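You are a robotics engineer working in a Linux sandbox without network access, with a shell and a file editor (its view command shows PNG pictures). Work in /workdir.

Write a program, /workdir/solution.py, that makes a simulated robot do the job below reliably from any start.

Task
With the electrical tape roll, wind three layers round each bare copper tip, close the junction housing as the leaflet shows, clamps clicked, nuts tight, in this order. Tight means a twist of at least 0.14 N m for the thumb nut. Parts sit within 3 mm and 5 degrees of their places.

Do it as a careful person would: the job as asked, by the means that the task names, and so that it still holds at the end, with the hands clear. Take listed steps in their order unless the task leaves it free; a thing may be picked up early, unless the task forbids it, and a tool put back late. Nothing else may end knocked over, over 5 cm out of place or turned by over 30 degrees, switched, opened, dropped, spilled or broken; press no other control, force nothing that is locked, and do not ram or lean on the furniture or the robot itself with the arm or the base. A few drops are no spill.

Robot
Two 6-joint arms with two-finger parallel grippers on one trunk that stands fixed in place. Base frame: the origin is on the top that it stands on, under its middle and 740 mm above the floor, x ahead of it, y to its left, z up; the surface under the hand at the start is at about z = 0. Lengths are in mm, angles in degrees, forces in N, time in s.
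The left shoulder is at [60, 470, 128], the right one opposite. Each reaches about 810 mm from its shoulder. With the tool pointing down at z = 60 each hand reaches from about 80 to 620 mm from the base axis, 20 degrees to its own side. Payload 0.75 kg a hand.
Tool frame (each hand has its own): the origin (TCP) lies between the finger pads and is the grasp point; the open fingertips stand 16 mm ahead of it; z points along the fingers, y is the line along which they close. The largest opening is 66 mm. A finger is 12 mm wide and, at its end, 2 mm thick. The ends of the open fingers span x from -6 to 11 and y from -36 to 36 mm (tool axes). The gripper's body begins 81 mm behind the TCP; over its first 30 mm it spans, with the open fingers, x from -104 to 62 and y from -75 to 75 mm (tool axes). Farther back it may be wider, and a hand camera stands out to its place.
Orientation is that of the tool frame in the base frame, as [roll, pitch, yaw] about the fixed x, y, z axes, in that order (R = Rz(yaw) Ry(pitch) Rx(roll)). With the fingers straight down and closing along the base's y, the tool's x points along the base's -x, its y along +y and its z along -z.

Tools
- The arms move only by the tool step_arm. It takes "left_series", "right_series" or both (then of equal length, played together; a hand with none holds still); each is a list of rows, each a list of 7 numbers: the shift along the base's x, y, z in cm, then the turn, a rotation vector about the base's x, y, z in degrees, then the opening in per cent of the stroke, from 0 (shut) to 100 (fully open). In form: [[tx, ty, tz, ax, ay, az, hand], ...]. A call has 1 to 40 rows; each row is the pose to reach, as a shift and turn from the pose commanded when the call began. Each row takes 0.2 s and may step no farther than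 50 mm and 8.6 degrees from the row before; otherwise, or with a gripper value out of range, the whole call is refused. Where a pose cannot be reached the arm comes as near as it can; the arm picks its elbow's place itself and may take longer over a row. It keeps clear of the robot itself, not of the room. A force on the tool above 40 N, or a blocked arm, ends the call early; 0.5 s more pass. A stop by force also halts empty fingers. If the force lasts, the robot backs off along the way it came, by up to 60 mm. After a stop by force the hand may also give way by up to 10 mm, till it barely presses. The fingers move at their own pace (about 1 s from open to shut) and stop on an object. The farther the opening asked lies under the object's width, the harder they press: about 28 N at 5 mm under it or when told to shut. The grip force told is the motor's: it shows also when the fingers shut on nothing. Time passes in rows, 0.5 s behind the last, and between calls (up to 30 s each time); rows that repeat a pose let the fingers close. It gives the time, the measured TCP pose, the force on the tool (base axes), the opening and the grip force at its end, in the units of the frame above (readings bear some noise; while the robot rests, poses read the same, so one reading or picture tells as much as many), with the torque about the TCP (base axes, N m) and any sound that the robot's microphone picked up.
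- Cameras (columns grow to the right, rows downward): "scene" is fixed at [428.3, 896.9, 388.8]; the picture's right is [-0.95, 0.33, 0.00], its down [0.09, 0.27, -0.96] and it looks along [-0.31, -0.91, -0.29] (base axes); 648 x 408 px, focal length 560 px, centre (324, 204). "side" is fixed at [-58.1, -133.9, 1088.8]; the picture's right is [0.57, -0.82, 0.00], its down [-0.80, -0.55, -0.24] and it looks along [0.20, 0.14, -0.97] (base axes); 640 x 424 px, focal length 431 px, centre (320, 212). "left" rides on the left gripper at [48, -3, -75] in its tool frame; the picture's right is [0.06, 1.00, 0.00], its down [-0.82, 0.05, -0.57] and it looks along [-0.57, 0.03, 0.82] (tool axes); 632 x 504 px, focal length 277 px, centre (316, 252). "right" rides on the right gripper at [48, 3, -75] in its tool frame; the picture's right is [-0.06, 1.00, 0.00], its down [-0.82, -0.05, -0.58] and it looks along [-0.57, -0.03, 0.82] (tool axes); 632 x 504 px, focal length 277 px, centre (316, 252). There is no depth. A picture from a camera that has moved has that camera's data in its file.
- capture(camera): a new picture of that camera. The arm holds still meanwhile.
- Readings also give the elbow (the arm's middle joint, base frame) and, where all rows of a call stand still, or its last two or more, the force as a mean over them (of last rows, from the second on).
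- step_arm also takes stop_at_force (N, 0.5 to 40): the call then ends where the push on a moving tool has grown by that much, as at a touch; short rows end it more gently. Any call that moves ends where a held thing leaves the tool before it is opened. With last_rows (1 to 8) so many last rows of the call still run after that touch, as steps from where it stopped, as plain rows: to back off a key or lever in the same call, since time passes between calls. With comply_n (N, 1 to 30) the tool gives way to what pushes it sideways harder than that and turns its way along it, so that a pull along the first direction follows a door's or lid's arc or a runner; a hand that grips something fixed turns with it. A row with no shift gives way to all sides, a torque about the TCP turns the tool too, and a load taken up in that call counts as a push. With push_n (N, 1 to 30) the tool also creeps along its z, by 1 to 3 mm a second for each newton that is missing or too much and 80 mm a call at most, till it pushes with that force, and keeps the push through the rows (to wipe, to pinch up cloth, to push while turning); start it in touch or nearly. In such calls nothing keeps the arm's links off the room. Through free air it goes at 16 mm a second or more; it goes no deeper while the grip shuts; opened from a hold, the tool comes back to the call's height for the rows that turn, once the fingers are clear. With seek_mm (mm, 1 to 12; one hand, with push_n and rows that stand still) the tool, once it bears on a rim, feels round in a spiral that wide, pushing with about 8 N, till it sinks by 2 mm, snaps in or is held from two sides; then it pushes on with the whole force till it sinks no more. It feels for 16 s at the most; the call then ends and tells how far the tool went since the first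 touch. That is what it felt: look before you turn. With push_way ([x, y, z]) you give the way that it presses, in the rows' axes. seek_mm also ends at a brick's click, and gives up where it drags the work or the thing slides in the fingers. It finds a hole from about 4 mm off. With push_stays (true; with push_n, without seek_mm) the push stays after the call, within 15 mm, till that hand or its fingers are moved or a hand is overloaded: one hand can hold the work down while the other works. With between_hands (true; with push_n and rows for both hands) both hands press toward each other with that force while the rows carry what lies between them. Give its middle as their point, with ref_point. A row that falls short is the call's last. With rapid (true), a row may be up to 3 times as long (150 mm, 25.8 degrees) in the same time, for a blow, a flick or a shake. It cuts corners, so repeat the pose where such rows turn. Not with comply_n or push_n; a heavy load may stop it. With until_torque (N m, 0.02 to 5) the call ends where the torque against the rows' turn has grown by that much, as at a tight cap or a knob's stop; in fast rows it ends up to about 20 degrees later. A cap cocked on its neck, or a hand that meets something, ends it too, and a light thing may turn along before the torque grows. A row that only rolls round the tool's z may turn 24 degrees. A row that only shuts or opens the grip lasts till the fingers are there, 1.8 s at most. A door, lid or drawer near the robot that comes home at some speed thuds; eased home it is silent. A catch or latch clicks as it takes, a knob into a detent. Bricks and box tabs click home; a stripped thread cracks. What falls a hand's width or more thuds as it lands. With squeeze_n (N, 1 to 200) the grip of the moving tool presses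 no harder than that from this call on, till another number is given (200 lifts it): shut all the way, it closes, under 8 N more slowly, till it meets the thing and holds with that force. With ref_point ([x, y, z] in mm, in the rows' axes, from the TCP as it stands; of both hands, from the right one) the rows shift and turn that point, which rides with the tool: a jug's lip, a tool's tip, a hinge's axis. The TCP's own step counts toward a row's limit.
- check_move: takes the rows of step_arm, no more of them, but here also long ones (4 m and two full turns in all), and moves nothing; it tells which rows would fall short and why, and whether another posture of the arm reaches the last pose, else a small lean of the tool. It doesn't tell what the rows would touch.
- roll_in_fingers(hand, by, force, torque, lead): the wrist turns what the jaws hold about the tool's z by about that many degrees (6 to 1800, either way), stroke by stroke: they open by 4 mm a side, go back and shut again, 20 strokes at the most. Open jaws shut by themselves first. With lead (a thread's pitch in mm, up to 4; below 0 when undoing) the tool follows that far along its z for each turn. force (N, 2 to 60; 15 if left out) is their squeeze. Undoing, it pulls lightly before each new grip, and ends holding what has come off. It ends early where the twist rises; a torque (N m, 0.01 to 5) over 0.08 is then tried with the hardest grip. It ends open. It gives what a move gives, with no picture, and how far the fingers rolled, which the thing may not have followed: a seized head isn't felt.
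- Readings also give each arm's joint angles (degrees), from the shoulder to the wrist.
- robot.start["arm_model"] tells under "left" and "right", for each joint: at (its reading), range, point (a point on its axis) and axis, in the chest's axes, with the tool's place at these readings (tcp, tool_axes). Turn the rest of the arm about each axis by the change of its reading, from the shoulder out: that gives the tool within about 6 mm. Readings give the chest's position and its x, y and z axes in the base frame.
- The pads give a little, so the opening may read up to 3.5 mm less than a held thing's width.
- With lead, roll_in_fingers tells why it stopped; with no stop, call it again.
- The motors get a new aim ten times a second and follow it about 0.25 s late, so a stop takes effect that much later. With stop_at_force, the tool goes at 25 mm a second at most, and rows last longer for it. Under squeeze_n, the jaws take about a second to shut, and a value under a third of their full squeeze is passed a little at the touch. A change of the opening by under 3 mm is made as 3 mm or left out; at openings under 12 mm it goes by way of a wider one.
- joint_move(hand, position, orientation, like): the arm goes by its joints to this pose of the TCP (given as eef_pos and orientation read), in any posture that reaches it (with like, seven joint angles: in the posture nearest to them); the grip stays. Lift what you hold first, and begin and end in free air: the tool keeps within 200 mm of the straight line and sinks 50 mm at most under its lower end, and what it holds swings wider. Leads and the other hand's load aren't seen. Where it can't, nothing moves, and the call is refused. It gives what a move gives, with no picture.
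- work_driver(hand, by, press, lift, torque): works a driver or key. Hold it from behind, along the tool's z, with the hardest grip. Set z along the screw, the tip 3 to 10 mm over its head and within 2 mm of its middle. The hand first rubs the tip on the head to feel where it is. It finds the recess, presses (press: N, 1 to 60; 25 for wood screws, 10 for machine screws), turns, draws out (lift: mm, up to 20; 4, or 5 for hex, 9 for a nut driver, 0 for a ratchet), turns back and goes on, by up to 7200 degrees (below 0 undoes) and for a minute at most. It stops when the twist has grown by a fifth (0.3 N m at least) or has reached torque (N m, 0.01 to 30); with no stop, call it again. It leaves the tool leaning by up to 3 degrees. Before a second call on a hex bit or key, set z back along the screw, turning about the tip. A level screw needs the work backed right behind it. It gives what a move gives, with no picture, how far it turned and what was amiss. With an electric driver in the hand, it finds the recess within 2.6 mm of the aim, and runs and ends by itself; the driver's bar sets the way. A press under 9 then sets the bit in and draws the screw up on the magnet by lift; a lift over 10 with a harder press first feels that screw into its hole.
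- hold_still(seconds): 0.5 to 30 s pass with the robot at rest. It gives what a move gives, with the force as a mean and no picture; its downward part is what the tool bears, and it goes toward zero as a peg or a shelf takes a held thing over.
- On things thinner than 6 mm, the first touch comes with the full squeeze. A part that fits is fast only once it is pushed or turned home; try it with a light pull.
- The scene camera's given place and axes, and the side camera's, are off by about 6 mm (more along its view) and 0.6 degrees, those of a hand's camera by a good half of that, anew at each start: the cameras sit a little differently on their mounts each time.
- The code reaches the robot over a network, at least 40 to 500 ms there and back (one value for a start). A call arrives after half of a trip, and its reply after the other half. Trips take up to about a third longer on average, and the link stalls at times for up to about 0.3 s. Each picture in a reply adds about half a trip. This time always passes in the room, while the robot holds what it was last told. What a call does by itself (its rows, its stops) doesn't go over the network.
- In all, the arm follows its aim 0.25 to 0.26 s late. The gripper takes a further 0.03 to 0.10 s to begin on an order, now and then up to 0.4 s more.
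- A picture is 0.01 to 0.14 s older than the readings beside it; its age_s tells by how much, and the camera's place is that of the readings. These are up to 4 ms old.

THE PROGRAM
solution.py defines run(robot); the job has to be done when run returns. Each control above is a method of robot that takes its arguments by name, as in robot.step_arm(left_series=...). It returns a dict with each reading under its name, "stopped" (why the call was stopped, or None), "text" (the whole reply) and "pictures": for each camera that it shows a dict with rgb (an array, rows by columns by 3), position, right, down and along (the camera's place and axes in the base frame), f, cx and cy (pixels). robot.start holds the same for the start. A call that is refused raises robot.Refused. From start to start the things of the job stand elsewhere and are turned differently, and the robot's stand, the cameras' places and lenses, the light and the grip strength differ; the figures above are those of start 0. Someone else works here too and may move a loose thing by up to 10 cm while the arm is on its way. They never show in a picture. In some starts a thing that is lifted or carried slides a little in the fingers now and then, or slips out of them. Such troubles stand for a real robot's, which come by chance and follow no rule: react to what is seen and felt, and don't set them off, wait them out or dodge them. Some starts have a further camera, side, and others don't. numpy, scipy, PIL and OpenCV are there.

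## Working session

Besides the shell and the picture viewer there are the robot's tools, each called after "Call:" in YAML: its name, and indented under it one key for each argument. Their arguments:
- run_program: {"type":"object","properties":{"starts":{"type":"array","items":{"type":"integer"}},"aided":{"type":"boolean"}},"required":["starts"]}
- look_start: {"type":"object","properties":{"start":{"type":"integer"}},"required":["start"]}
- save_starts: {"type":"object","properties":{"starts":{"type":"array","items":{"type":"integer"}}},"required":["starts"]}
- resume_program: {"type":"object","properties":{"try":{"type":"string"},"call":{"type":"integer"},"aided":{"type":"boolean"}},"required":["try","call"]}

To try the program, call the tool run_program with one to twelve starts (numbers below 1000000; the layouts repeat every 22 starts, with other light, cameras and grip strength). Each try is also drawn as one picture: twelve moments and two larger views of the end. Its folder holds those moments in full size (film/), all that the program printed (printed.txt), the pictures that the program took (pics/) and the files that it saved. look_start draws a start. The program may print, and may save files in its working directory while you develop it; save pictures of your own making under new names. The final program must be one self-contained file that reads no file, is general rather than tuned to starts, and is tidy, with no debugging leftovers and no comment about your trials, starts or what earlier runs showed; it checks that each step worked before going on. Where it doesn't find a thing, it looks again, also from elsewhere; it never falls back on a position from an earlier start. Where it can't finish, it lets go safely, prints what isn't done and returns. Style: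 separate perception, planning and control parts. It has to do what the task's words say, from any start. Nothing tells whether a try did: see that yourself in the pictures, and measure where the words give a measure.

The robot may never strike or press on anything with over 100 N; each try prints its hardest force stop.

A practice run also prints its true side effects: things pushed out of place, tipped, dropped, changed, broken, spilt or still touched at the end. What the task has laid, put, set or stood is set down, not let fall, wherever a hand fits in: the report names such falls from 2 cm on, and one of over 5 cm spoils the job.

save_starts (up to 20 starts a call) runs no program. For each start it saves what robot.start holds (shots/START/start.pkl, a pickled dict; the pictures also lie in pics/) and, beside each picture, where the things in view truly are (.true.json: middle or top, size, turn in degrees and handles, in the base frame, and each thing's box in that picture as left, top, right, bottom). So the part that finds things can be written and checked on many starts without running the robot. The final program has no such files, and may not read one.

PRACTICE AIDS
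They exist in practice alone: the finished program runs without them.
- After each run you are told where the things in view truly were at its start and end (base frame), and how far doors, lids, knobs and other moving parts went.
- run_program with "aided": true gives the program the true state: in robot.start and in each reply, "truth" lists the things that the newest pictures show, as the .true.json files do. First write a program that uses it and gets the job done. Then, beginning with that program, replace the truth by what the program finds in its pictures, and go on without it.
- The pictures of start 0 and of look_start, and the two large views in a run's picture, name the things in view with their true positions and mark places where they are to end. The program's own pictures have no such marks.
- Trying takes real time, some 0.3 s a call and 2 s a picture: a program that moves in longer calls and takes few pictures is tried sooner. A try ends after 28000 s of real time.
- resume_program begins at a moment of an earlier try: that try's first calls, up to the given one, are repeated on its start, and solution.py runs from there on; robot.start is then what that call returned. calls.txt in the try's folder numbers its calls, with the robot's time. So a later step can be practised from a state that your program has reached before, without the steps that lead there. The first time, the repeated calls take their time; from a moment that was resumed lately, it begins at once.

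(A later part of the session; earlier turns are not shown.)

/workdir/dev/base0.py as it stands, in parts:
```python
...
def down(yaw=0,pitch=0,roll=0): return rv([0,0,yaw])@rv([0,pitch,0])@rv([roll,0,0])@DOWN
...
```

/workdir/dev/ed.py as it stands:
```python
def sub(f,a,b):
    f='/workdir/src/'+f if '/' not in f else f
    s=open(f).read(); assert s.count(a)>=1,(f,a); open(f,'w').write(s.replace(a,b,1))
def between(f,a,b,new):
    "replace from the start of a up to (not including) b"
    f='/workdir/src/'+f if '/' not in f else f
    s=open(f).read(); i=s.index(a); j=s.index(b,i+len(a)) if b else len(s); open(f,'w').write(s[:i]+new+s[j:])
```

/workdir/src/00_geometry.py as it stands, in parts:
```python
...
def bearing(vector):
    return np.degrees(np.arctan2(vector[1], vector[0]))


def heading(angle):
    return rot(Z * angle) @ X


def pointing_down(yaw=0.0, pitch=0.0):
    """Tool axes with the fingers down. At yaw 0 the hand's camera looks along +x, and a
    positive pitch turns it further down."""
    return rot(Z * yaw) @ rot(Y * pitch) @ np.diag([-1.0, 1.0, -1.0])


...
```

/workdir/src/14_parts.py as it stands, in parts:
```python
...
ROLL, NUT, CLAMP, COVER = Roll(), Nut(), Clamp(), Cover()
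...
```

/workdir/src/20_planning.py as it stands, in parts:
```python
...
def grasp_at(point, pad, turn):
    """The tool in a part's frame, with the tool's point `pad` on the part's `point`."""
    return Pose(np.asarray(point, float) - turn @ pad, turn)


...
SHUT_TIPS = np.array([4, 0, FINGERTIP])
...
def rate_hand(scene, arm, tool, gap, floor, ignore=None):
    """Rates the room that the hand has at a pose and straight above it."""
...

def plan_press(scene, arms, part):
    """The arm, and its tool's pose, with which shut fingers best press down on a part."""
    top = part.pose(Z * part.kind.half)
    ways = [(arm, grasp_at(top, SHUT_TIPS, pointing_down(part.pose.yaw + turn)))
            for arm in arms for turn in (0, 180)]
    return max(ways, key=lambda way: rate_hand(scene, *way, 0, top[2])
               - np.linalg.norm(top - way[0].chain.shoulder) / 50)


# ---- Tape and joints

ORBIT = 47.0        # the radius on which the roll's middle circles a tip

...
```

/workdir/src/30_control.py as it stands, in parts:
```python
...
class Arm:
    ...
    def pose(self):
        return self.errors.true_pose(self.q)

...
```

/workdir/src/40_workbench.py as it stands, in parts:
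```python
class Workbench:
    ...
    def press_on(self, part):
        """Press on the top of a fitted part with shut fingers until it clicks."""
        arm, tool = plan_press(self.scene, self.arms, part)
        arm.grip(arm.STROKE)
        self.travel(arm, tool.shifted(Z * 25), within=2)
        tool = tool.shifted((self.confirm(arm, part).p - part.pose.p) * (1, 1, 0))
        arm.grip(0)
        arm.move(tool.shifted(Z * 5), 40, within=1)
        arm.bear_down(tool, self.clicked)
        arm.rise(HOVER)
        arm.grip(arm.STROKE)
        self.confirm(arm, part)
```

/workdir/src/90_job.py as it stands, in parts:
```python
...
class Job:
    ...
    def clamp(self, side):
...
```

```bash
cd /workdir && cat > /tmp/e6.py <<'EOF'
exec(open('/workdir/dev/ed.py').read())
between('20_planning.py','def plan_press','\n\n# ---- Tape','''def plan_press(scene, arms, clamp):
    """The arm, and its tool's pose, with which shut fingers best press a clamp down. So as not
    to cock it, their ends lie across it, a little toward the shoulder from which they push."""
    top = clamp.pose(Z * CLAMP.half)
    ways = [(arm, grasp_at(top + 2.5 * heading(bearing(arm.chain.shoulder - top)), SHUT_TIPS,
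                           pointing_down(clamp.pose.yaw + turn)))
            for arm in arms for turn in (-90, 90)]
    return max(ways, key=lambda way: rate_hand(scene, *way, 0, top[2])
               - np.linalg.norm(top - way[0].chain.shoulder) / 50)
''')
sub('40_workbench.py','"""Press on the top of a fitted part with shut fingers until it clicks."""','"""Press on the top of a fitted clamp with shut fingers until it clicks."""')
EOF
python /tmp/e6.py; echo 'WANT=(0,4,5,6,7,8,9,10)' > dev/x17.py; ./build.sh dev/x0.py dev/x16.py dev/x17.py && echo built; sed -n 205,226p runs/030_start103/trace.txt | cut -c1-200; grep -n "plan tape\|STOCK" runs/030_start99/trace.txt | cut -c1-170 | head
```

```text
built
#23 r track<pick [  51.7 -318.2   42.3] t 90.9
   fit tape roll  [-0.   0.1  0.9  0.  -0.4 -0.4] 0.84 152
   fit tape roll  [ 0.1  0.  -0.5  0.1 -0.4 -0.3] 0.83 150
   fit lead clamp  [  1.8   5.5  -3.8  -0.1  -0.5 -23.8] 0.49 90
   fit lead clamp  [  0.6  -1.2   0.5   0.8   0.2 -21.2] 0.79 169
   fit lead clamp  [  0.6  -0.7   0.2   1.    0.2 -21.4] 0.87 206
   fit lead clamp  [  0.4   3.7  -3.3  -0.2  -0.4 -26.8] 0.31 64
   fit cover  [ -1.1   3.2   0.2  -0.3  -0.1 -17.1] 0.19 39
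  . 92.6 r pick<fetch 4 [  52.  -318.3   28.5] F [-1.1 -0.1  2.3] g 62.9 
  . 93.6 r pick<fetch 2 [  52.5 -318.5   27.3] F [-0.5 -2.2  1.2] g 62.9 
  . 94.6 r pick<fetch 2 [  51.7 -316.9   29.4] F [ 1.6  2.  -2. ] g 62.9 
  . 95.6 r pick<fetch 2 [  51.4 -317.6   28.2] F [-0.3 -0.4  1.1] g 62.9 
  . 96.6 r pick<fetch 2 [  51.7 -318.5   26.6] F [-1.7 -2.4 -0.5] g 62.9 
  >> 97.8 r right hand out of reach, approached as far as the arm can: row 3 (row 3: the arm would meet the robot's body; short by 3.0 mm and 0.0 degrees)
  . 98.6 r settle<pick 4 [  52.2 -319.6   21.7] F [-0.1 -1.  -0.7] g 62.9 
  >> 99.6 r right hand out of reach, approached as far as the arm can: row 2 (row 2: the arm would meet the robot's body; short by 4.0 mm and 0.0 degrees)
  . 100.4 r settle<pick 3 [  52.2 -318.3   19.6] F [-0.7  0.2 -0.7] g 62.9 
  >> 101.2 r right hand out of reach, approached as far as the arm can: row 1 (row 1: the arm would meet the robot's body; short by 4.0 mm and 0.0 degrees)
  . 102.0 r pick<fetch 3 [  52.2 -318.3   19.6] F [-1.   0.1 -1.3] g 62.9 
  . 104.4 r grip<pick 7 [  52.2 -318.2   19.7] F [ 0.  -3.3  3. ] g 47.8 {'squeeze_n': 200}
  . 105.8 r pick<fetch 4 [  52.6 -315.1   25.9] F [-2.1 -0.5 -3.7] g 47.8 
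  . 107.4 r rise<pick 5 [  52.9 -314.    53.2] F [-1.8  0.  -3.5] g 47.8 
200:STOCK H [178.2   0.6   0. ] -0.2 [('tape roll', array([  21.7, -204.1,    8.4]), array([0., 0., 1.])), ('thumb nut', array([ 149.8, -302.4,    7.3]), array([0., 0., 1
202:plan tape roll [  21.7 -204.1    8.4] -> 7.4 right direct [178.2   0.6   0. ] 49 [ 0.1  0.2 -1. ] [ 0.2  0.2 -1. ] 7.0s
624:STOCK H [178.2   0.6   0. ] -0.2 [('tape roll', array([183.6,  17.6,  24.3]), array([0., 0., 1.])), ('lead clamp', array([306.6, -11.8,   7.9]), array([0., 1., 0.])),
626:plan tape roll [183.6  17.6  24.3] -> 0.6 left direct [178.2   0.6   0. ] 49 [ 0.2 -0.1 -1. ] [ 0.2 -0.2 -1. ] 5.2s
926:plan tape roll [341.9 137.2   8.5] -> 7.6 right direct [  23.8 -203.8    8.3] 49 [ 0.3  0.4 -0.9] [ 0.3  0.4 -0.9] 11.8s
1208:STOCK H [178.2   0.6   0. ] -0.2 [('thumb nut', array([ 150.3, -302.1,    7.3]), array([0., 0., 1.])), ('tape roll', array([  21.8, -201.2,    8.3]), array([0., 0., 
1553:STOCK H [178.2   0.6   0. ] -0.2 [('tape roll', array([  21.5, -201.4,    8.4]), array([0., 0., 1.])), ('thumb nut', array([ 149.6, -302.8,    7.1]), array([0., 0., 
1956:STOCK H [178.2   0.6   0. ] -0.2 [('tape roll', array([  21.7, -201. ,    8.3]), array([0., 0., 1.])), ('thumb nut', array([ 150.3, -302.3,    7.4]), array([0., 0., 
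2146:STOCK H [178.2   0.6   0. ] -0.2 [('thumb nut', array([ 150.1, -302.6,    7.4]), array([0., 0., 1.])), ('tape roll', array([  21.7, -201.7,    8.4]), array([0., 0., 
2375:STOCK H [178.2   0.6   0. ] -0.2 [('tape roll', array([  21.5, -201.4,    7.9]), array([0., 0., 1.])), ('thumb nut', array([ 149.8, -302.8,    6.7]), array([0., 0., 
```

Call:
run_program:
  starts: [119,114,112,99,100,101,103,83,86,87]
  aided: true

```text
start 119: the program ran to its end; ended at 1183 s after 595 calls; force stops 0; side effects: none; picture: runs/031_start119/film.png
truly, at the start (base frame, mm): electrical tape roll middle [39.0, -326.0, 9.0], turned -61.0 degrees; junction housing middle [180.0, 0.0, 29.0], turned -90.0 degrees; junction cover middle [238.0, 447.0, 10.0], turned -55.0 degrees; lead clamp middle [88.0, 230.0, 8.0], turned -123.0 degrees; thumb nut middle [43.0, -105.0, 8.0], turned 116.0 degrees; lead clamp middle [20.0, 280.0, 8.0], turned -42.0 degrees; thumb nut middle [92.0, -173.0, 8.0], turned 148.0 degrees; taping card middle [492.0, -294.0, 133.0], turned -81.0 degrees; dead lead plug middle [361.0, 490.0, 8.0], turned -175.0 degrees; jointed plug lead middle [311.0, 281.0, 5.0]; leaflet middle [497.0, 98.0, 133.0], turned -88.0 degrees
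truly, at the end (base frame, mm): electrical tape roll middle [39.0, -326.0, 9.0], turned -61.0 degrees; junction housing middle [180.0, 0.0, 29.0], turned -90.0 degrees; junction cover middle [181.0, 0.0, 58.0], turned 90.0 degrees; lead clamp middle [180.0, 112.0, 22.0], turned -90.0 degrees; thumb nut middle [180.0, -64.0, 60.0], turned 52.0 degrees; lead clamp middle [180.0, -112.0, 22.0], turned -90.0 degrees; thumb nut middle [180.0, 64.0, 60.0], turned 26.0 degrees; jointed plug lead middle [311.0, 281.0, 5.0]; dead lead plug middle [361.0, 490.0, 8.0], turned -175.0 degrees; taping card middle [492.0, -294.0, 133.0], turned -81.0 degrees; leaflet middle [497.0, 98.0, 133.0], turned -88.0 degrees
truly, parts that move: blue twisted joint turns from 0 (shut) to 90 (open) degrees: 0 at the start, 0 to 90 on the way, 90 at the end; red twisted joint turns from 0 (shut) to 90 (open) degrees: 0 at the start, 0 to 90 on the way, 90 at the end
DROP lead clamp travel<set_down [  8. 251.  78.] [([-92.0, 230.0, 8.0], 90), ([41.0, 223.0, 10.0], 180)]
Trouble with the left clamp: the lead clamp has left the fingers
DROP cover travel<slip_on [ 44. 312.  70.] [([41.0, 349.0, 10.0], 0)]
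Trouble with the cover: the cover has left the fingers
DROP thumb nut travel<start_thread [-142. -111.  158.] [([-137.0, -105.0, 8.0], 0), ([-158.0, -126.0, 8.0], 0)]
Trouble with the left nut: the thumb nut has left the fingers
All steps are done.

start 114: the program ran to its end; ended at 1167 s after 600 calls; force stops 0; side effects: none; picture: runs/031_start114/film.png
truly, at the start (base frame, mm): electrical tape roll middle [198.0, -370.0, 9.0], turned -8.0 degrees; junction housing middle [180.0, -50.0, 29.0], turned -90.0 degrees; junction cover middle [246.0, 276.0, 10.0], turned -73.0 degrees; lead clamp middle [74.0, 219.0, 8.0], turned -128.0 degrees; thumb nut middle [35.0, -238.0, 8.0], turned 66.0 degrees; lead clamp middle [17.0, 338.0, 8.0], turned -176.0 degrees; thumb nut middle [85.0, -26.0, 8.0], turned -36.0 degrees; blue twisted joint middle [194.0, -95.0, 62.0], turned to 0.0 degrees (shut 0.0, open 90.0); leaflet middle [512.0, 48.0, 133.0], turned -91.0 degrees; jointed plug lead middle [311.0, 231.0, 5.0]; red twisted joint middle [166.0, -5.0, 62.0], turned to 0.0 degrees (shut 0.0, open 90.0); dead lead plug middle [361.0, 440.0, 8.0], turned -175.0 degrees; taping card middle [495.0, -371.0, 133.0], turned -93.0 degrees
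truly, at the end (base frame, mm): electrical tape roll middle [198.0, -370.0, 9.0], turned -8.0 degrees; junction housing middle [180.0, -50.0, 29.0], turned -90.0 degrees; junction cover middle [180.0, -50.0, 58.0], turned -90.0 degrees; lead clamp middle [180.0, 62.0, 22.0], turned 90.0 degrees; thumb nut middle [180.0, 14.0, 60.0], turned -116.0 degrees; lead clamp middle [180.0, -162.0, 22.0], turned 89.0 degrees; thumb nut middle [180.0, -114.0, 60.0], turned -131.0 degrees; dead lead plug middle [361.0, 440.0, 8.0], turned -175.0 degrees; jointed plug lead middle [310.0, 231.0, 5.0]; taping card middle [495.0, -371.0, 133.0], turned -93.0 degrees; blue twisted joint middle [194.0, -57.0, 24.0], turned to 90.0 degrees (shut 0.0, open 90.0); red twisted joint middle [166.0, -43.0, 24.0], turned to 90.0 degrees (shut 0.0, open 90.0)
truly, parts that move: blue twisted joint turns from 0 (shut) to 90 (open) degrees: 0 at the start, 0 to 90 on the way, 90 at the end; red twisted joint turns from 0 (shut) to 90 (open) degrees: 0 at the start, 0 to 90 on the way, 90 at the end
DROP lead clamp travel<set_down [184.  42.  58.] [([152.0, 54.0, 10.0], 0), ([-163.0, 388.0, 8.0], 90)]
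Trouble with the left clamp: the lead clamp has left the fingers
DROP cover travel<slip_on [ 43. 188. 111.] [([54.0, 259.0, 14.0], 3)]
Trouble with the cover: the cover has left the fingers
DROP thumb nut travel<start_thread [-120. -125.  115.] [([-135.0, -167.0, 8.0], 0), ([-95.0, 24.0, 8.0], 0)]
Trouble with the left nut: the thumb nut has left the fingers
All steps are done.

start 112: the program ran to its end; ended at 1186 s after 650 calls; force stops 0; side effects: none; picture: runs/031_start112/film.png
truly, at the start (base frame, mm): electrical tape roll middle [296.0, -309.0, 9.0], turned 47.0 degrees; junction housing middle [180.0, -100.0, 29.0], turned -90.0 degrees; junction cover middle [209.0, 224.0, 10.0], turned -76.0 degrees; lead clamp middle [24.0, 184.0, 8.0], turned 144.0 degrees; thumb nut middle [147.0, -317.0, 8.0], turned -156.0 degrees; lead clamp middle [92.0, 273.0, 8.0], turned 11.0 degrees; thumb nut middle [51.0, -204.0, 8.0], turned 160.0 degrees; blue twisted joint middle [194.0, -145.0, 62.0], turned to 0.0 degrees (shut 0.0, open 90.0); red twisted joint middle [166.0, -55.0, 62.0], turned to 0.0 degrees (shut 0.0, open 90.0); jointed plug lead middle [311.0, 181.0, 5.0]; leaflet middle [532.0, 22.0, 133.0], turned -90.0 degrees; taping card middle [516.0, -335.0, 133.0], turned -96.0 degrees; dead lead plug middle [361.0, 390.0, 8.0], turned -175.0 degrees
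truly, at the end (base frame, mm): electrical tape roll middle [296.0, -309.0, 9.0], turned 47.0 degrees; junction housing middle [180.0, -100.0, 29.0], turned -90.0 degrees; junction cover middle [179.0, -100.0, 58.0], turned -90.0 degrees; lead clamp middle [180.0, -212.0, 22.0], turned -91.0 degrees; thumb nut middle [180.0, -164.0, 60.0], turned 49.0 degrees; lead clamp middle [180.0, 12.0, 22.0], turned 90.0 degrees; thumb nut middle [180.0, -36.0, 60.0], turned 19.0 degrees; dead lead plug middle [361.0, 390.0, 8.0], turned -175.0 degrees; jointed plug lead middle [311.0, 181.0, 5.0]; taping card middle [516.0, -335.0, 133.0], turned -96.0 degrees; blue twisted joint middle [194.0, -107.0, 24.0], turned to 90.0 degrees (shut 0.0, open 90.0); red twisted joint middle [166.0, -93.0, 24.0], turned to 90.0 degrees (shut 0.0, open 90.0)
truly, parts that move: blue twisted joint turns from 0 (shut) to 90 (open) degrees: 0 at the start, 0 to 90 on the way, 90 at the end; red twisted joint turns from 0 (shut) to 90 (open) degrees: 0 at the start, 0 to 90 on the way, 90 at the end
DROP lead clamp travel<set_down [ 69. 228. 110.] [([109.0, 200.0, 12.0], 92), ([-81.0, 371.0, 8.0], 90)]
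Trouble with the left clamp: the lead clamp has left the fingers
DROP cover travel<slip_on [ 27. 264. 115.] [([34.0, 322.0, 10.0], 0)]
Trouble with the cover: the cover has left the fingers
DROP thumb nut travel<start_thread [-119.  -31.  117.] [([-26.0, -219.0, 8.0], 0), ([-117.0, -40.0, 8.0], 0)]
Trouble with the left nut: the thumb nut has left the fingers
All steps are done.

start 99: the program ran to its end; ended at 1240 s after 620 calls; force stops 0; side effects: none; picture: runs/031_start99/film.png
truly, at the start (base frame, mm): electrical tape roll middle [25.0, -205.0, 9.0], turned -58.0 degrees; junction housing middle [180.0, 0.0, 29.0], turned -90.0 degrees; junction cover middle [221.0, 321.0, 10.0], turned -74.0 degrees; lead clamp middle [308.0, -12.0, 8.0], turned 10.0 degrees; thumb nut middle [86.0, -90.0, 8.0], turned 133.0 degrees; lead clamp middle [37.0, 223.0, 8.0], turned 88.0 degrees; thumb nut middle [154.0, -302.0, 8.0], turned -160.0 degrees; taping card middle [500.0, -273.0, 133.0], turned -93.0 degrees; leaflet middle [507.0, 174.0, 133.0], turned -91.0 degrees; red twisted joint middle [166.0, 45.0, 62.0], turned to 0.0 degrees (shut 0.0, open 90.0); blue twisted joint middle [194.0, -45.0, 62.0], turned to 0.0 degrees (shut 0.0, open 90.0); jointed plug lead middle [310.0, 281.0, 5.0]; dead lead plug middle [361.0, 490.0, 8.0], turned -175.0 degrees
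truly, at the end (base frame, mm): electrical tape roll middle [25.0, -205.0, 9.0], turned -58.0 degrees; junction housing middle [180.0, 0.0, 29.0], turned -90.0 degrees; junction cover middle [180.0, 0.0, 58.0], turned -90.0 degrees; lead clamp middle [180.0, -112.0, 22.0], turned 90.0 degrees; thumb nut middle [180.0, -64.0, 60.0], turned -97.0 degrees; lead clamp middle [180.0, 112.0, 22.0], turned -90.0 degrees; thumb nut middle [180.0, 64.0, 60.0], turned 111.0 degrees; jointed plug lead middle [310.0, 281.0, 5.0]; dead lead plug middle [361.0, 490.0, 8.0], turned -175.0 degrees; taping card middle [500.0, -273.0, 133.0], turned -93.0 degrees; leaflet middle [507.0, 174.0, 133.0], turned -91.0 degrees
truly, parts that move: red twisted joint turns from 0 (shut) to 90 (open) degrees: 0 at the start, 0 to 90 on the way, 90 at the end; blue twisted joint turns from 0 (shut) to 90 (open) degrees: 0 at the start, 0 to 90 on the way, 90 at the end
DROP lead clamp travel<set_down [-101.  256.   49.] [([129.0, -13.0, 8.0], 90), ([-116.0, 243.0, 8.0], 90)]
Trouble with the left clamp: the lead clamp has left the fingers
DROP cover travel<slip_on [ 33. 217. 108.] [([38.0, 293.0, 10.0], 0)]
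Trouble with the cover: the cover has left the fingers
DROP thumb nut rise<pick [-93. -94.  58.] [([-92.0, -92.0, 8.0], 0), ([1.0, 63.0, 60.0], 0)]
Trouble with the right nut: the thumb nut has left the fingers
All steps are done.

start 100: the program ran to its end; ended at 1377 s after 621 calls; force stops 0; side effects: none; picture: runs/031_start100/film.png
truly, at the start (base frame, mm): electrical tape roll middle [22.0, -300.0, 9.0], turned -84.0 degrees; junction housing middle [180.0, -100.0, 29.0], turned -90.0 degrees; junction cover middle [227.0, 227.0, 10.0], turned -64.0 degrees; lead clamp middle [80.0, 118.0, 8.0], turned 49.0 degrees; thumb nut middle [332.0, -167.0, 8.0], turned 180.0 degrees; lead clamp middle [79.0, 257.0, 8.0], turned 75.0 degrees; thumb nut middle [357.0, -243.0, 8.0], turned 101.0 degrees; taping card middle [512.0, -317.0, 133.0], turned -101.0 degrees; blue twisted joint middle [194.0, -145.0, 62.0], turned to 0.0 degrees (shut 0.0, open 90.0); red twisted joint middle [166.0, -55.0, 62.0], turned to 0.0 degrees (shut 0.0, open 90.0); jointed plug lead middle [311.0, 181.0, 5.0]; leaflet middle [509.0, 119.0, 133.0], turned -93.0 degrees; dead lead plug middle [361.0, 390.0, 8.0], turned -175.0 degrees
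truly, at the end (base frame, mm): electrical tape roll middle [22.0, -300.0, 9.0], turned -84.0 degrees; junction housing middle [180.0, -100.0, 29.0], turned -90.0 degrees; junction cover middle [180.0, -101.0, 58.0], turned -90.0 degrees; lead clamp middle [180.0, -212.0, 22.0], turned -91.0 degrees; thumb nut middle [180.0, -36.0, 60.0], turned 21.0 degrees; lead clamp middle [180.0, 12.0, 22.0], turned -90.0 degrees; thumb nut middle [180.0, -164.0, 60.0], turned -36.0 degrees; dead lead plug middle [361.0, 390.0, 8.0], turned -175.0 degrees; jointed plug lead middle [311.0, 181.0, 5.0]; taping card middle [512.0, -317.0, 133.0], turned -101.0 degrees; blue twisted joint middle [194.0, -107.0, 24.0], turned to 90.0 degrees (shut 0.0, open 90.0); red twisted joint middle [166.0, -93.0, 24.0], turned to 90.0 degrees (shut 0.0, open 90.0); leaflet middle [509.0, 119.0, 133.0], turned -93.0 degrees
truly, parts that move: blue twisted joint turns from 0 (shut) to 90 (open) degrees: 0 at the start, 0 to 90 on the way, 90 at the end; red twisted joint turns from 0 (shut) to 90 (open) degrees: 0 at the start, 0 to 90 on the way, 90 at the end
DROP lead clamp travel<set_down [ 33. 348.  96.] []
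Trouble with the left clamp: the lead clamp has left the fingers
DROP cover travel<slip_on [ 25. 162. 107.] [([37.0, 246.0, 16.0], 4)]
Trouble with the cover: the cover has left the fingers
DROP thumb nut rise<pick [ 182. -136.   53.] [([-2.0, 65.0, 60.0], 0), ([175.0, -142.0, 8.0], 0)]
Trouble with the right nut: the thumb nut has left the fingers
All steps are done.

start 101: the program ran to its end; ended at 5615 s after 3673 calls; force stops 0; side effects: none; picture: runs/031_start101/film.png
truly, at the start (base frame, mm): electrical tape roll middle [160.0, -224.0, 9.0], turned 3.0 degrees; junction housing middle [180.0, 0.0, 29.0], turned -90.0 degrees; junction cover middle [230.0, 280.0, 10.0], turned -96.0 degrees; lead clamp middle [38.0, 207.0, 8.0], turned 87.0 degrees; thumb nut middle [296.0, -36.0, 8.0], turned 132.0 degrees; lead clamp middle [131.0, 259.0, 8.0], turned 87.0 degrees; thumb nut middle [72.0, -84.0, 8.0], turned -70.0 degrees; blue twisted joint middle [194.0, -45.0, 62.0], turned to 0.0 degrees (shut 0.0, open 90.0); red twisted joint middle [166.0, 45.0, 62.0], turned to 0.0 degrees (shut 0.0, open 90.0); dead lead plug middle [361.0, 490.0, 8.0], turned -175.0 degrees; jointed plug lead middle [310.0, 281.0, 5.0]; leaflet middle [482.0, 168.0, 133.0], turned -88.0 degrees; taping card middle [474.0, -261.0, 133.0], turned -84.0 degrees
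truly, at the end (base frame, mm): electrical tape roll middle [160.0, -224.0, 9.0], turned 3.0 degrees; junction housing middle [180.0, 0.0, 29.0], turned -90.0 degrees; junction cover middle [213.0, 211.0, 21.0], turned -89.0 degrees; lead clamp middle [180.0, -112.0, 22.0], turned -90.0 degrees; thumb nut middle [296.0, -36.0, 8.0], turned 132.0 degrees; lead clamp middle [180.0, 112.0, 22.0], turned 90.0 degrees; thumb nut middle [72.0, -84.0, 8.0], turned -70.0 degrees; jointed plug lead middle [310.0, 281.0, 5.0]; dead lead plug middle [361.0, 490.0, 8.0], turned -175.0 degrees; taping card middle [474.0, -261.0, 133.0], turned -84.0 degrees; leaflet middle [482.0, 168.0, 133.0], turned -88.0 degrees
truly, parts that move: blue twisted joint turns from 0 (shut) to 90 (open) degrees: 0 at the start, 0 to 90 on the way, 90 at the end; red twisted joint turns from 0 (shut) to 90 (open) degrees: 0 at the start, 0 to 90 on the way, 90 at the end
DROP lead clamp rise<pick [132.  24.  40.] [([-142.0, 207.0, 8.0], 90), ([120.0, 19.0, 21.0], 90)]
DROP cover travel<slip_on [ 20. 119. 112.] [([33.0, 211.0, 21.0], 8)]
Trouble with the cover: the cover has left the fingers
Trouble with the cover: could not get hold of the cover
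Trouble with the cover: could not get hold of the cover
Trouble with the cover: could not get hold of the cover
Trouble with the cover: could not get hold of the cover
Not done: the cover, the left nut, the right nut

start 103: the program ran to its end; ended at 1620 s after 785 calls; force stops 0; side effects: none; picture: runs/031_start103/film.png
truly, at the start (base frame, mm): electrical tape roll middle [60.0, -325.0, 9.0], turned -130.0 degrees; junction housing middle [180.0, -100.0, 29.0], turned -90.0 degrees; junction cover middle [104.0, 223.0, 10.0], turned -173.0 degrees; lead clamp middle [112.0, 114.0, 8.0], turned -109.0 degrees; thumb nut middle [270.0, -483.0, 8.0], turned 104.0 degrees; lead clamp middle [51.0, -110.0, 8.0], turned 146.0 degrees; thumb nut middle [191.0, -542.0, 8.0], turned 102.0 degrees; taping card middle [478.0, -354.0, 133.0], turned -88.0 degrees; dead lead plug middle [361.0, 390.0, 8.0], turned -175.0 degrees; blue twisted joint middle [194.0, -145.0, 62.0], turned to 0.0 degrees (shut 0.0, open 90.0); jointed plug lead middle [310.0, 181.0, 5.0]
truly, at the end (base frame, mm): electrical tape roll middle [60.0, -325.0, 9.0], turned -130.0 degrees; junction housing middle [180.0, -100.0, 29.0], turned -90.0 degrees; junction cover middle [179.0, -100.0, 58.0], turned 90.0 degrees; lead clamp middle [180.0, 12.0, 22.0], turned 90.0 degrees; thumb nut middle [180.0, -164.0, 60.0], turned 142.0 degrees; lead clamp middle [180.0, -212.0, 22.0], turned 90.0 degrees; thumb nut middle [180.0, -36.0, 60.0], turned 110.0 degrees; dead lead plug middle [361.0, 390.0, 8.0], turned -175.0 degrees; taping card middle [478.0, -354.0, 133.0], turned -88.0 degrees; jointed plug lead middle [310.0, 181.0, 5.0]; blue twisted joint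 middle [194.0, -107.0, 24.0], turned to 90.0 degrees (shut 0.0, open 90.0); red twisted joint middle [166.0, -93.0, 24.0], turned to 90.0 degrees (shut 0.0, open 90.0)
truly, parts that move: blue twisted joint turns from 0 (shut) to 90 (open) degrees: 0 at the start, 0 to 90 on the way, 90 at the end; red twisted joint turns from 0 (shut) to 90 (open) degrees: 0 at the start, 0 to 90 on the way, 90 at the end
DROP lead clamp travel<slip_on [ 17. 136.  74.] [([-60.0, 215.0, 8.0], 90), ([42.0, 220.0, 8.0], 90)]
Trouble with the left clamp: the lead clamp has left the fingers
DROP cover travel<slip_on [-59. 311. 108.] [([-64.0, 310.0, 10.0], 0)]
Trouble with the cover: the cover has left the fingers
DROP thumb nut travel<start_thread [  67. -208.  120.] [([77.0, -281.0, 8.0], 180), ([19.0, -441.0, 8.0], 0)]
Trouble with the left nut: the thumb nut has left the fingers
All steps are done.

start 83: the program ran to its end; ended at 1095 s after 607 calls; force stops 0; side effects: none; picture: runs/031_start83/film.png
truly, at the start (base frame, mm): electrical tape roll middle [23.0, -237.0, 9.0], turned -134.0 degrees; junction housing middle [180.0, 0.0, 29.0], turned -90.0 degrees; junction cover middle [185.0, 294.0, 10.0], turned -109.0 degrees; lead clamp middle [26.0, 146.0, 8.0], turned -40.0 degrees; thumb nut middle [74.0, 92.0, 8.0], turned -26.0 degrees; lead clamp middle [62.0, 221.0, 8.0], turned -16.0 degrees; thumb nut middle [173.0, -329.0, 8.0], turned 40.0 degrees; blue twisted joint middle [194.0, -45.0, 62.0], turned to 0.0 degrees (shut 0.0, open 90.0); jointed plug lead middle [311.0, 281.0, 5.0]; leaflet middle [525.0, 123.0, 133.0], turned -87.0 degrees; red twisted joint middle [166.0, 45.0, 62.0], turned to 0.0 degrees (shut 0.0,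 open 90.0); taping card middle [495.0, -253.0, 133.0], turned -94.0 degrees; dead lead plug middle [361.0, 490.0, 8.0], turned -175.0 degrees
truly, at the end (base frame, mm): electrical tape roll middle [23.0, -237.0, 9.0], turned -134.0 degrees; junction housing middle [180.0, 0.0, 29.0], turned -90.0 degrees; junction cover middle [180.0, 1.0, 58.0], turned -90.0 degrees; lead clamp middle [180.0, -112.0, 22.0], turned 90.0 degrees; thumb nut middle [180.0, 64.0, 60.0], turned 52.0 degrees; lead clamp middle [180.0, 112.0, 22.0], turned 91.0 degrees; thumb nut middle [180.0, -64.0, 60.0], turned -126.0 degrees; jointed plug lead middle [311.0, 281.0, 5.0]; dead lead plug middle [361.0, 490.0, 8.0], turned -175.0 degrees; taping card middle [495.0, -253.0, 133.0], turned -94.0 degrees
truly, parts that move: blue twisted joint turns from 0 (shut) to 90 (open) degrees: 0 at the start, 0 to 90 on the way, 90 at the end; red twisted joint turns from 0 (shut) to 90 (open) degrees: 0 at the start, 0 to 90 on the way, 90 at the end
DROP lead clamp travel<set_down [  28. -162.  119.] [([27.0, -101.0, 20.0], 90), ([-118.0, 221.0, 8.0], 90)]
Trouble with the left clamp: the lead clamp has left the fingers
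Trouble with the right clamp: no room to take the lead clamp
DROP cover travel<slip_on [  6. 250. 110.] [([4.0, 290.0, 10.0], 0)]
Trouble with the cover: the cover has left the fingers
DROP thumb nut rise<pick [  -3. -321.   49.] [([-0.0, 64.0, 60.0], 0), ([-5.0, -330.0, 8.0], 0)]
Trouble with the right nut: the thumb nut has left the fingers
All steps are done.

start 86: the program ran to its end; ended at 1645 s after 819 calls; force stops 1, the hardest at 48 N; side effects: none; picture: runs/031_start86/film.png
truly, at the start (base frame, mm): electrical tape roll middle [-1.0, -143.0, 9.0], turned 63.0 degrees; junction housing middle [180.0, -100.0, 29.0], turned -90.0 degrees; junction cover middle [229.0, 212.0, 10.0], turned -106.0 degrees; lead clamp middle [41.0, 169.0, 8.0], turned 70.0 degrees; thumb nut middle [243.0, -418.0, 8.0], turned -55.0 degrees; lead clamp middle [97.0, 257.0, 8.0], turned -70.0 degrees; thumb nut middle [158.0, -375.0, 8.0], turned -36.0 degrees; dead lead plug middle [361.0, 390.0, 8.0], turned -175.0 degrees; taping card middle [499.0, -314.0, 133.0], turned -95.0 degrees; blue twisted joint middle [194.0, -145.0, 62.0], turned to 0.0 degrees (shut 0.0, open 90.0); jointed plug lead middle [310.0, 181.0, 5.0]; red twisted joint middle [166.0, -55.0, 62.0], turned to 0.0 degrees (shut 0.0, open 90.0); leaflet middle [498.0, 69.0, 133.0], turned -84.0 degrees
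truly, at the end (base frame, mm): electrical tape roll middle [-1.0, -143.0, 9.0], turned 63.0 degrees; junction housing middle [180.0, -100.0, 29.0], turned -90.0 degrees; junction cover middle [181.0, -101.0, 58.0], turned -90.0 degrees; lead clamp middle [180.0, -212.0, 22.0], turned -90.0 degrees; thumb nut middle [180.0, -164.0, 60.0], turned 5.0 degrees; lead clamp middle [180.0, 12.0, 22.0], turned 90.0 degrees; thumb nut middle [180.0, -36.0, 60.0], turned 39.0 degrees; dead lead plug middle [361.0, 390.0, 8.0], turned -175.0 degrees; jointed plug lead middle [310.0, 181.0, 5.0]; taping card middle [499.0, -314.0, 133.0], turned -95.0 degrees; blue twisted joint middle [194.0, -107.0, 24.0], turned to 90.0 degrees (shut 0.0, open 90.0); red twisted joint middle [166.0, -93.0, 24.0], turned to 90.0 degrees (shut 0.0, open 90.0)
truly, parts that move: blue twisted joint turns from 0 (shut) to 90 (open) degrees: 0 at the start, 0 to 90 on the way, 90 at the end; red twisted joint turns from 0 (shut) to 90 (open) degrees: 0 at the start, 0 to 90 on the way, 90 at the end
DROP lead clamp travel<set_down [ 62. 182. 117.] [([-137.0, 267.0, 8.0], 90), ([-19.0, 236.0, 8.0], 90)]
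Trouble with the left clamp: the lead clamp has left the fingers
DROP cover travel<slip_on [ 51. 290. 108.] [([53.0, 312.0, 10.0], 0)]
Trouble with the cover: the cover has left the fingers
DROP thumb nut travel<start_thread [  3.  70. 120.] [([6.0, 45.0, 62.0], 90), ([-20.0, -277.0, 8.0], 0)]
Trouble with the left nut: the thumb nut has left the fingers
Trouble with the left nut: the left hand was held up: it does not get to its aim
Trouble with the right nut: no room to take the thumb nut
All steps are done.

start 87: the program ran to its end; ended at 1252 s after 666 calls; force stops 0; side effects: none; picture: runs/031_start87/film.png
truly, at the start (base frame, mm): electrical tape roll middle [15.0, -293.0, 9.0], turned -116.0 degrees; junction housing middle [180.0, 0.0, 29.0], turned -90.0 degrees; junction cover middle [169.0, 303.0, 10.0], turned -165.0 degrees; lead clamp middle [319.0, 3.0, 8.0], turned 0.0 degrees; thumb nut middle [266.0, -256.0, 8.0], turned -130.0 degrees; lead clamp middle [73.0, 86.0, 8.0], turned -47.0 degrees; thumb nut middle [64.0, -204.0, 8.0], turned 13.0 degrees; red twisted joint middle [166.0, 45.0, 62.0], turned to 0.0 degrees (shut 0.0, open 90.0); blue twisted joint middle [194.0, -45.0, 62.0], turned to 0.0 degrees (shut 0.0, open 90.0); taping card middle [496.0, -217.0, 133.0], turned -74.0 degrees; leaflet middle [522.0, 207.0, 133.0], turned -86.0 degrees; jointed plug lead middle [310.0, 281.0, 5.0]
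truly, at the end (base frame, mm): electrical tape roll middle [15.0, -293.0, 9.0], turned -116.0 degrees; junction housing middle [180.0, 0.0, 29.0], turned -90.0 degrees; junction cover middle [181.0, -1.0, 58.0], turned 90.0 degrees; lead clamp middle [180.0, 112.0, 22.0], turned -90.0 degrees; thumb nut middle [180.0, 64.0, 60.0], turned 109.0 degrees; lead clamp middle [180.0, -112.0, 22.0], turned -90.0 degrees; thumb nut middle [180.0, -64.0, 60.0], turned 143.0 degrees; jointed plug lead middle [310.0, 281.0, 5.0]; dead lead plug middle [361.0, 490.0, 8.0], turned -175.0 degrees; taping card middle [496.0, -217.0, 133.0], turned -74.0 degrees; leaflet middle [522.0, 207.0, 133.0], turned -86.0 degrees
truly, parts that move: red twisted joint turns from 0 (shut) to 90 (open) degrees: 0 at the start, 0 to 90 on the way, 90 at the end; blue twisted joint turns from 0 (shut) to 90 (open) degrees: 0 at the start, 0 to 90 on the way, 90 at the end
DROP lead clamp travel<set_down [166.  64.  58.] [([154.0, 61.0, 8.0], 90), ([-105.0, 87.0, 8.0], 90)]
Trouble with the left clamp: the lead clamp has left the fingers
DROP cover travel<slip_on [  2. 199. 105.] [([-7.0, 270.0, 10.0], 0)]
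Trouble with the cover: the cover has left the fingers
Trouble with the cover: the cover has left the fingers
DROP thumb nut travel<start_thread [  72. -185.  115.] [([39.0, -275.0, 8.0], 0), ([-114.0, -203.0, 8.0], 0)]
Trouble with the left nut: the thumb nut has left the fingers
All steps are done.
```

```bash
cd /workdir; python dev/presses.py 031 | cut -c1-110; echo; n=$(grep -n "TROUBLE the cover" runs/031_start101/trace.txt | head -1 | cut -d: -f1); tail -n +$n runs/031_start101/trace.txt | grep "plan\|fit cover\|STOCK\|^#.*track\|find_near" | grep -v "0.00 0$" | head -24 | cut -c1-130
```

```text
031_start100 l + 0 yaw   90 off  -0.5   1.0 seen [ 0.  -0.7 -0.4] F [-2.  3. 18.] SNAP
031_start100 r - 0 yaw  -91 off  -0.2  -1.0 seen [0.6 0.4 0.9] F [-1. -3. 21.] SNAP
031_start101 l + 0 yaw   90 off   0.8   1.4 seen [ 0.3 -0.3  1.1] F [-3.  8. 28.] SNAP
031_start101 r - 0 yaw  -90 off   1.2  -0.9 seen [0.4 0.  1.1] F [-1. -3. 20.] SNAP
031_start103 l + 0 yaw   89 off  -0.1   0.0 seen [ 0.2 -0.2  0.6] F [-3.  6. 28.] SNAP
031_start103 r - 0 yaw  -91 off   0.2  -1.6 seen [0.7 0.6 1.3] F [-3. -6. 24.] SNAP
031_start112 l + 0 yaw   90 off   0.2   1.6 seen [ 0.1 -0.1  1.5] F [-2. 10. 26.] SNAP
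031_start112 r - 0 yaw  -90 off  -0.6  -1.4 seen [ 0.2 -0.   0.9] F [-2. -4. 23.] SNAP
031_start114 l + 0 yaw   89 off  -1.2   1.4 seen [ 0.2 -0.4  1.7] F [-4.  8. 26.] SNAP
031_start114 r - 0 yaw  -91 off   0.5  -2.0 seen [0.3 0.1 0.8] F [-1. -5. 19.] SNAP
031_start119 l + 0 yaw   90 off  -0.4   1.5 seen [-0.  -1.1  0.3] F [-2.  8. 23.] SNAP
031_start119 r - 0 yaw  -90 off   1.2  -0.3 seen [ 0.5 -0.   1.3] F [-3. -8. 23.] SNAP
031_start83 l + 0 yaw   89 off  -0.6   1.8 seen [ 0.5 -0.6  1.3] F [-2.  5. 21.] SNAP
031_start83 r - 0 yaw  -91 off   0.7  -1.8 seen [0.2 0.2 0.9] F [-1. -3. 19.] SNAP
031_start86 l + 0 yaw   90 off   0.2   1.3 seen [0.4 0.1 1.5] F [-2.  7. 22.] SNAP
031_start86 r - 0 yaw  -90 off  -0.4  -2.3 seen [-0.   0.2  1.4] F [-3. -6. 23.] SNAP
031_start87 l + 0 yaw   90 off   0.1   2.3 seen [0.2 0.2 1. ] F [-2.  7. 21.] SNAP
031_start87 r - 0 yaw  -90 off  -0.2  -1.0 seen [0.  0.7 0.6] F [ -2. -10.  31.] SNAP
031_start99 l + 0 yaw   90 off   0.8   1.3 seen [ 0.2 -0.3  0.8] F [-1.  6. 25.] SNAP
031_start99 r - 0 yaw  -90 off  -0.5  -2.0 seen [0.2 0.4 1. ] F [-4. -8. 20.] SNAP

   fit cover  [-1.7 12.5  7.5 -0.2  0.9  2. ] 0.62 134
   fit cover  [-1.6  7.1  9.4 -1.3  0.4  1.3] 0.73 157
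   fit cover  [ 3.7  3.8 -4.6 -0.6 -1.4 -5.4] 0.39 84
   fit cover  [ 3.  -2.4 11.9 -2.9  0.2  3.4] 0.88 189
   fit cover  [ -7.3   3.2  -1.    0.1   0.3 -12.4] 0.31 49
   fit cover  [-2.1 -1.9  0.1 -1.1 -0.2 -2.6] 0.50 108
   fit cover  [-1.7  3.6 11.6 -0.7  0.4  0.6] 0.89 105
   fit cover  [13.   5.  -5.6 -0.3 -0.3 -2.1] 0.40 87
   fit cover  [-15.5  -0.2   5.   -1.5  -0.7  -1.4] 0.40 87
   fit cover  [-15.2  -4.7  -0.2  -0.3   0.7  17.7] 0.51 107
   fit cover  [-15.2  -3.3  -3.6  -0.7  -0.1   5.1] 0.58 80
   fit cover  [15.5 -5.8 -2.9 -0.1 -0.4  2.4] 0.44 96
   fit cover  [ 6.6  7.7  1.5  0.1  0.  17.9] 0.17 36
   fit cover  [-10.1   2.    0.2  -0.9   0.4  -9.1] 0.31 64
   fit cover  [14.  -3.8 -3.5 -0.1 -0.3  1.8] 0.45 53
   fit cover  [-2.4  0.2  0.1  0.1  0.1 20.1] 0.14 20
   fit cover  [ -0.6  -4.1  -0.7   0.   -0.1 -10.2] 0.09 19
   fit cover  [-11.4   2.3  -1.1  -0.3   0.4  -8. ] 0.31 45
   fit cover  [ -1.9 -10.4   6.2  -1.1   0.2  -2.1] 0.73 158
STOCK H [180.    0.2   0. ] 0.2 [('tape roll', array([ 159.3, -223.3,    8.4]), array([0., 0., 1.])), ('thumb nut', array([296.9, 
   fit cover  [-2.8  9.3  4.1 -0.3  0.3  1. ] 0.68 146
   fit cover  [-0.  -6.5  0.9  0.8 -0.  13.2] 0.21 46
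   fit cover  [-3.   4.8  5.5 -1.5  0.1  0.7] 0.78 168
   fit cover  [  2.6  -6.4  -3.9   1.3   0.3 -19.1] 0.29 62
```

```bash
cd /workdir && n=$(grep -n "TROUBLE the left nut" runs/031_start86/trace.txt | head -1 | cut -d: -f1); tail -n +$n runs/031_start86/trace.txt | grep -v "fit \|sweep\|housing\|park\|look_again" | grep -B9 -A3 "TROUBLE\|passed its" | head -60 | cut -c1-140; echo; grep -B4 -A1 "no room" runs/031_start83/trace.txt | cut -c1-150
```

```text
TROUBLE the left nut Trouble('the thumb nut has left the fingers') 797.5
  . 798.8 r grip<let_go 3 [179.2 -32.2 113.2] F [-0.8  1.4 -0.5] g 14.0 
  . 801.0 r rise<let_go 8 [179.7 -31.2 153.7] F [ 0.2 -0.3 -3.5] g 14.0 
STOCK H [178.3 -98.5   0. ] -0.2 [('tape roll', array([  -4.4, -139.9,    7.6]), array([0., 0., 1.])), ('thumb nut', array([ 153.7, -373.8, 
--
#122 l measure_fitted<regrip [164.9 -34.4  77. ] t 1025.8
  . 1027.8 l regrip<run_down 6 [165.3 -35.   77. ] F [-6.5 19.7  2.6] g 30.5 
  . 1029.7 l regrip<run_down 6 [166.  -35.5  76.6] F [-9.3 20.3  7.3] g 29.8 
  . 1031.5 l regrip<run_down 6 [166.  -36.   76.6] F [-9.  11.6 12.2] g 29.0 
  . 1033.4 l regrip<run_down 6 [166.  -36.   76.5] F [-12.3  22.2   9.4] g 29.1 
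  . 1035.2 l regrip<run_down 6 [166.5 -36.5  76.5] F [-11.6  11.5  15.2] g 28.3 
  . 1037.1 l regrip<run_down 6 [166.8 -36.3  76.4] F [-13.7  18.8  12.2] g 28.7 
  . 1038.7 l regrip<run_down 5 [167.  -36.4  76.5] F [-13.9  23.4  10.4] g 28.4 
  . 1040.4 l regrip<run_down 5 [166.8 -36.6  76.5] F [-14.6  23.7  13. ] g 28.3 
TROUBLE the left nut Trouble('the left hand was held up: it does not get to its aim') 1040.4
  >> 1041.2 l stopped in row 2 (left hand): the force on the tool passed its limit at 48 N (the readings are from after the stop); the comma
  . 1042.0 l grip<let_go 3 [166.  -34.4  77.5] F [ 0.3  2.  -2.9] g 32.2 
  . 1044.3 l rise<let_go 8 [166.5 -34.3 117.5] F [-0.1 -0.8 -3.3] g 42.2 
STOCK H [178.3 -98.5   0. ] -0.2 [('tape roll', array([  -3.7, -140.6,    8. ]), array([0., 0., 1.]))]
--
#144 l measure_fitted<confirm [179.5 -30.8 113. ] t 1215.0
STEP the right nut 1215.0 14:16:51 357 MB
STOCK H [178.3 -98.5   0. ] -0.2 [('tape roll', array([  -3.8, -141.1,    8. ]), array([0., 0., 1.])), ('thumb nut', array([201.6, -67.8,  5
plan thumb nut [201.6 -67.8  59.2] -> 4.2 right direct [ 178.  -162.5   66.5] 22 [ 0.  0. -1.] [ 0.  0. -1.] 1.3s
  . 1261.4 r grip<pick 4 [182.4 -18.3 253.5] F [1.5 2.7 1.1] g 35.8 
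  . 1264.4 r travel<pick 11 [202.2 -67.6 109.6] F [0.8 2.2 0.9] g 35.8 
#157 r track<pick [202.2 -67.6 109.6] t 1264.4
#158 r find_nearby<fetch [202.2 -67.6 109.6] t 1264.4
plan thumb nut [221.7 -57.9  21.8] -> -24.5 right stop [ 300.  -200.    10.7] 22 [-0.7  0.3 -0.6] [ 0.   0.8 -0.6] 18.4s
TROUBLE the right nut Trouble('no room to take the thumb nut') 1264.4
  . 1284.6 r grip<let_go 3 [202.  -66.6 108.6] F [2.2 5.  0.3] g 49.7 
  . 1286.8 r rise<let_go 8 [201.7 -68.4 149.1] F [-1.2 -0.1 -2.3] g 49.7 
STOCK H [178.3 -98.5   0. ] -0.2 [('tape roll', array([  -2.9, -141.3,    8.2]), array([0., 0., 1.])), ('thumb nut', array([201.7, -67.7,  5

#56 l measure_fitted<confirm [179.5 112.5  91.5] t 390.5
   fit lead clamp off [ 0.  -0.3  0.2 -0.2 -0.   0.8] 0.90 170
STEP the right clamp 390.5 13:56:39 308 MB
plan lead clamp [ 205.  -102.3   16.7] -> -6.5 right direct [ 178.7 -112.6   21.9] 40 [ 0.4  0.6 -0.6] [ 0.   0.6 -0.8] 0.8s
TROUBLE the right clamp Trouble('no room to take the lead clamp') 390.5
  . 391.8 l grip<let_go 2 [179.3 113.2  91.4] F [ 0.3 -0.7 -1.1] g 66.1 
```

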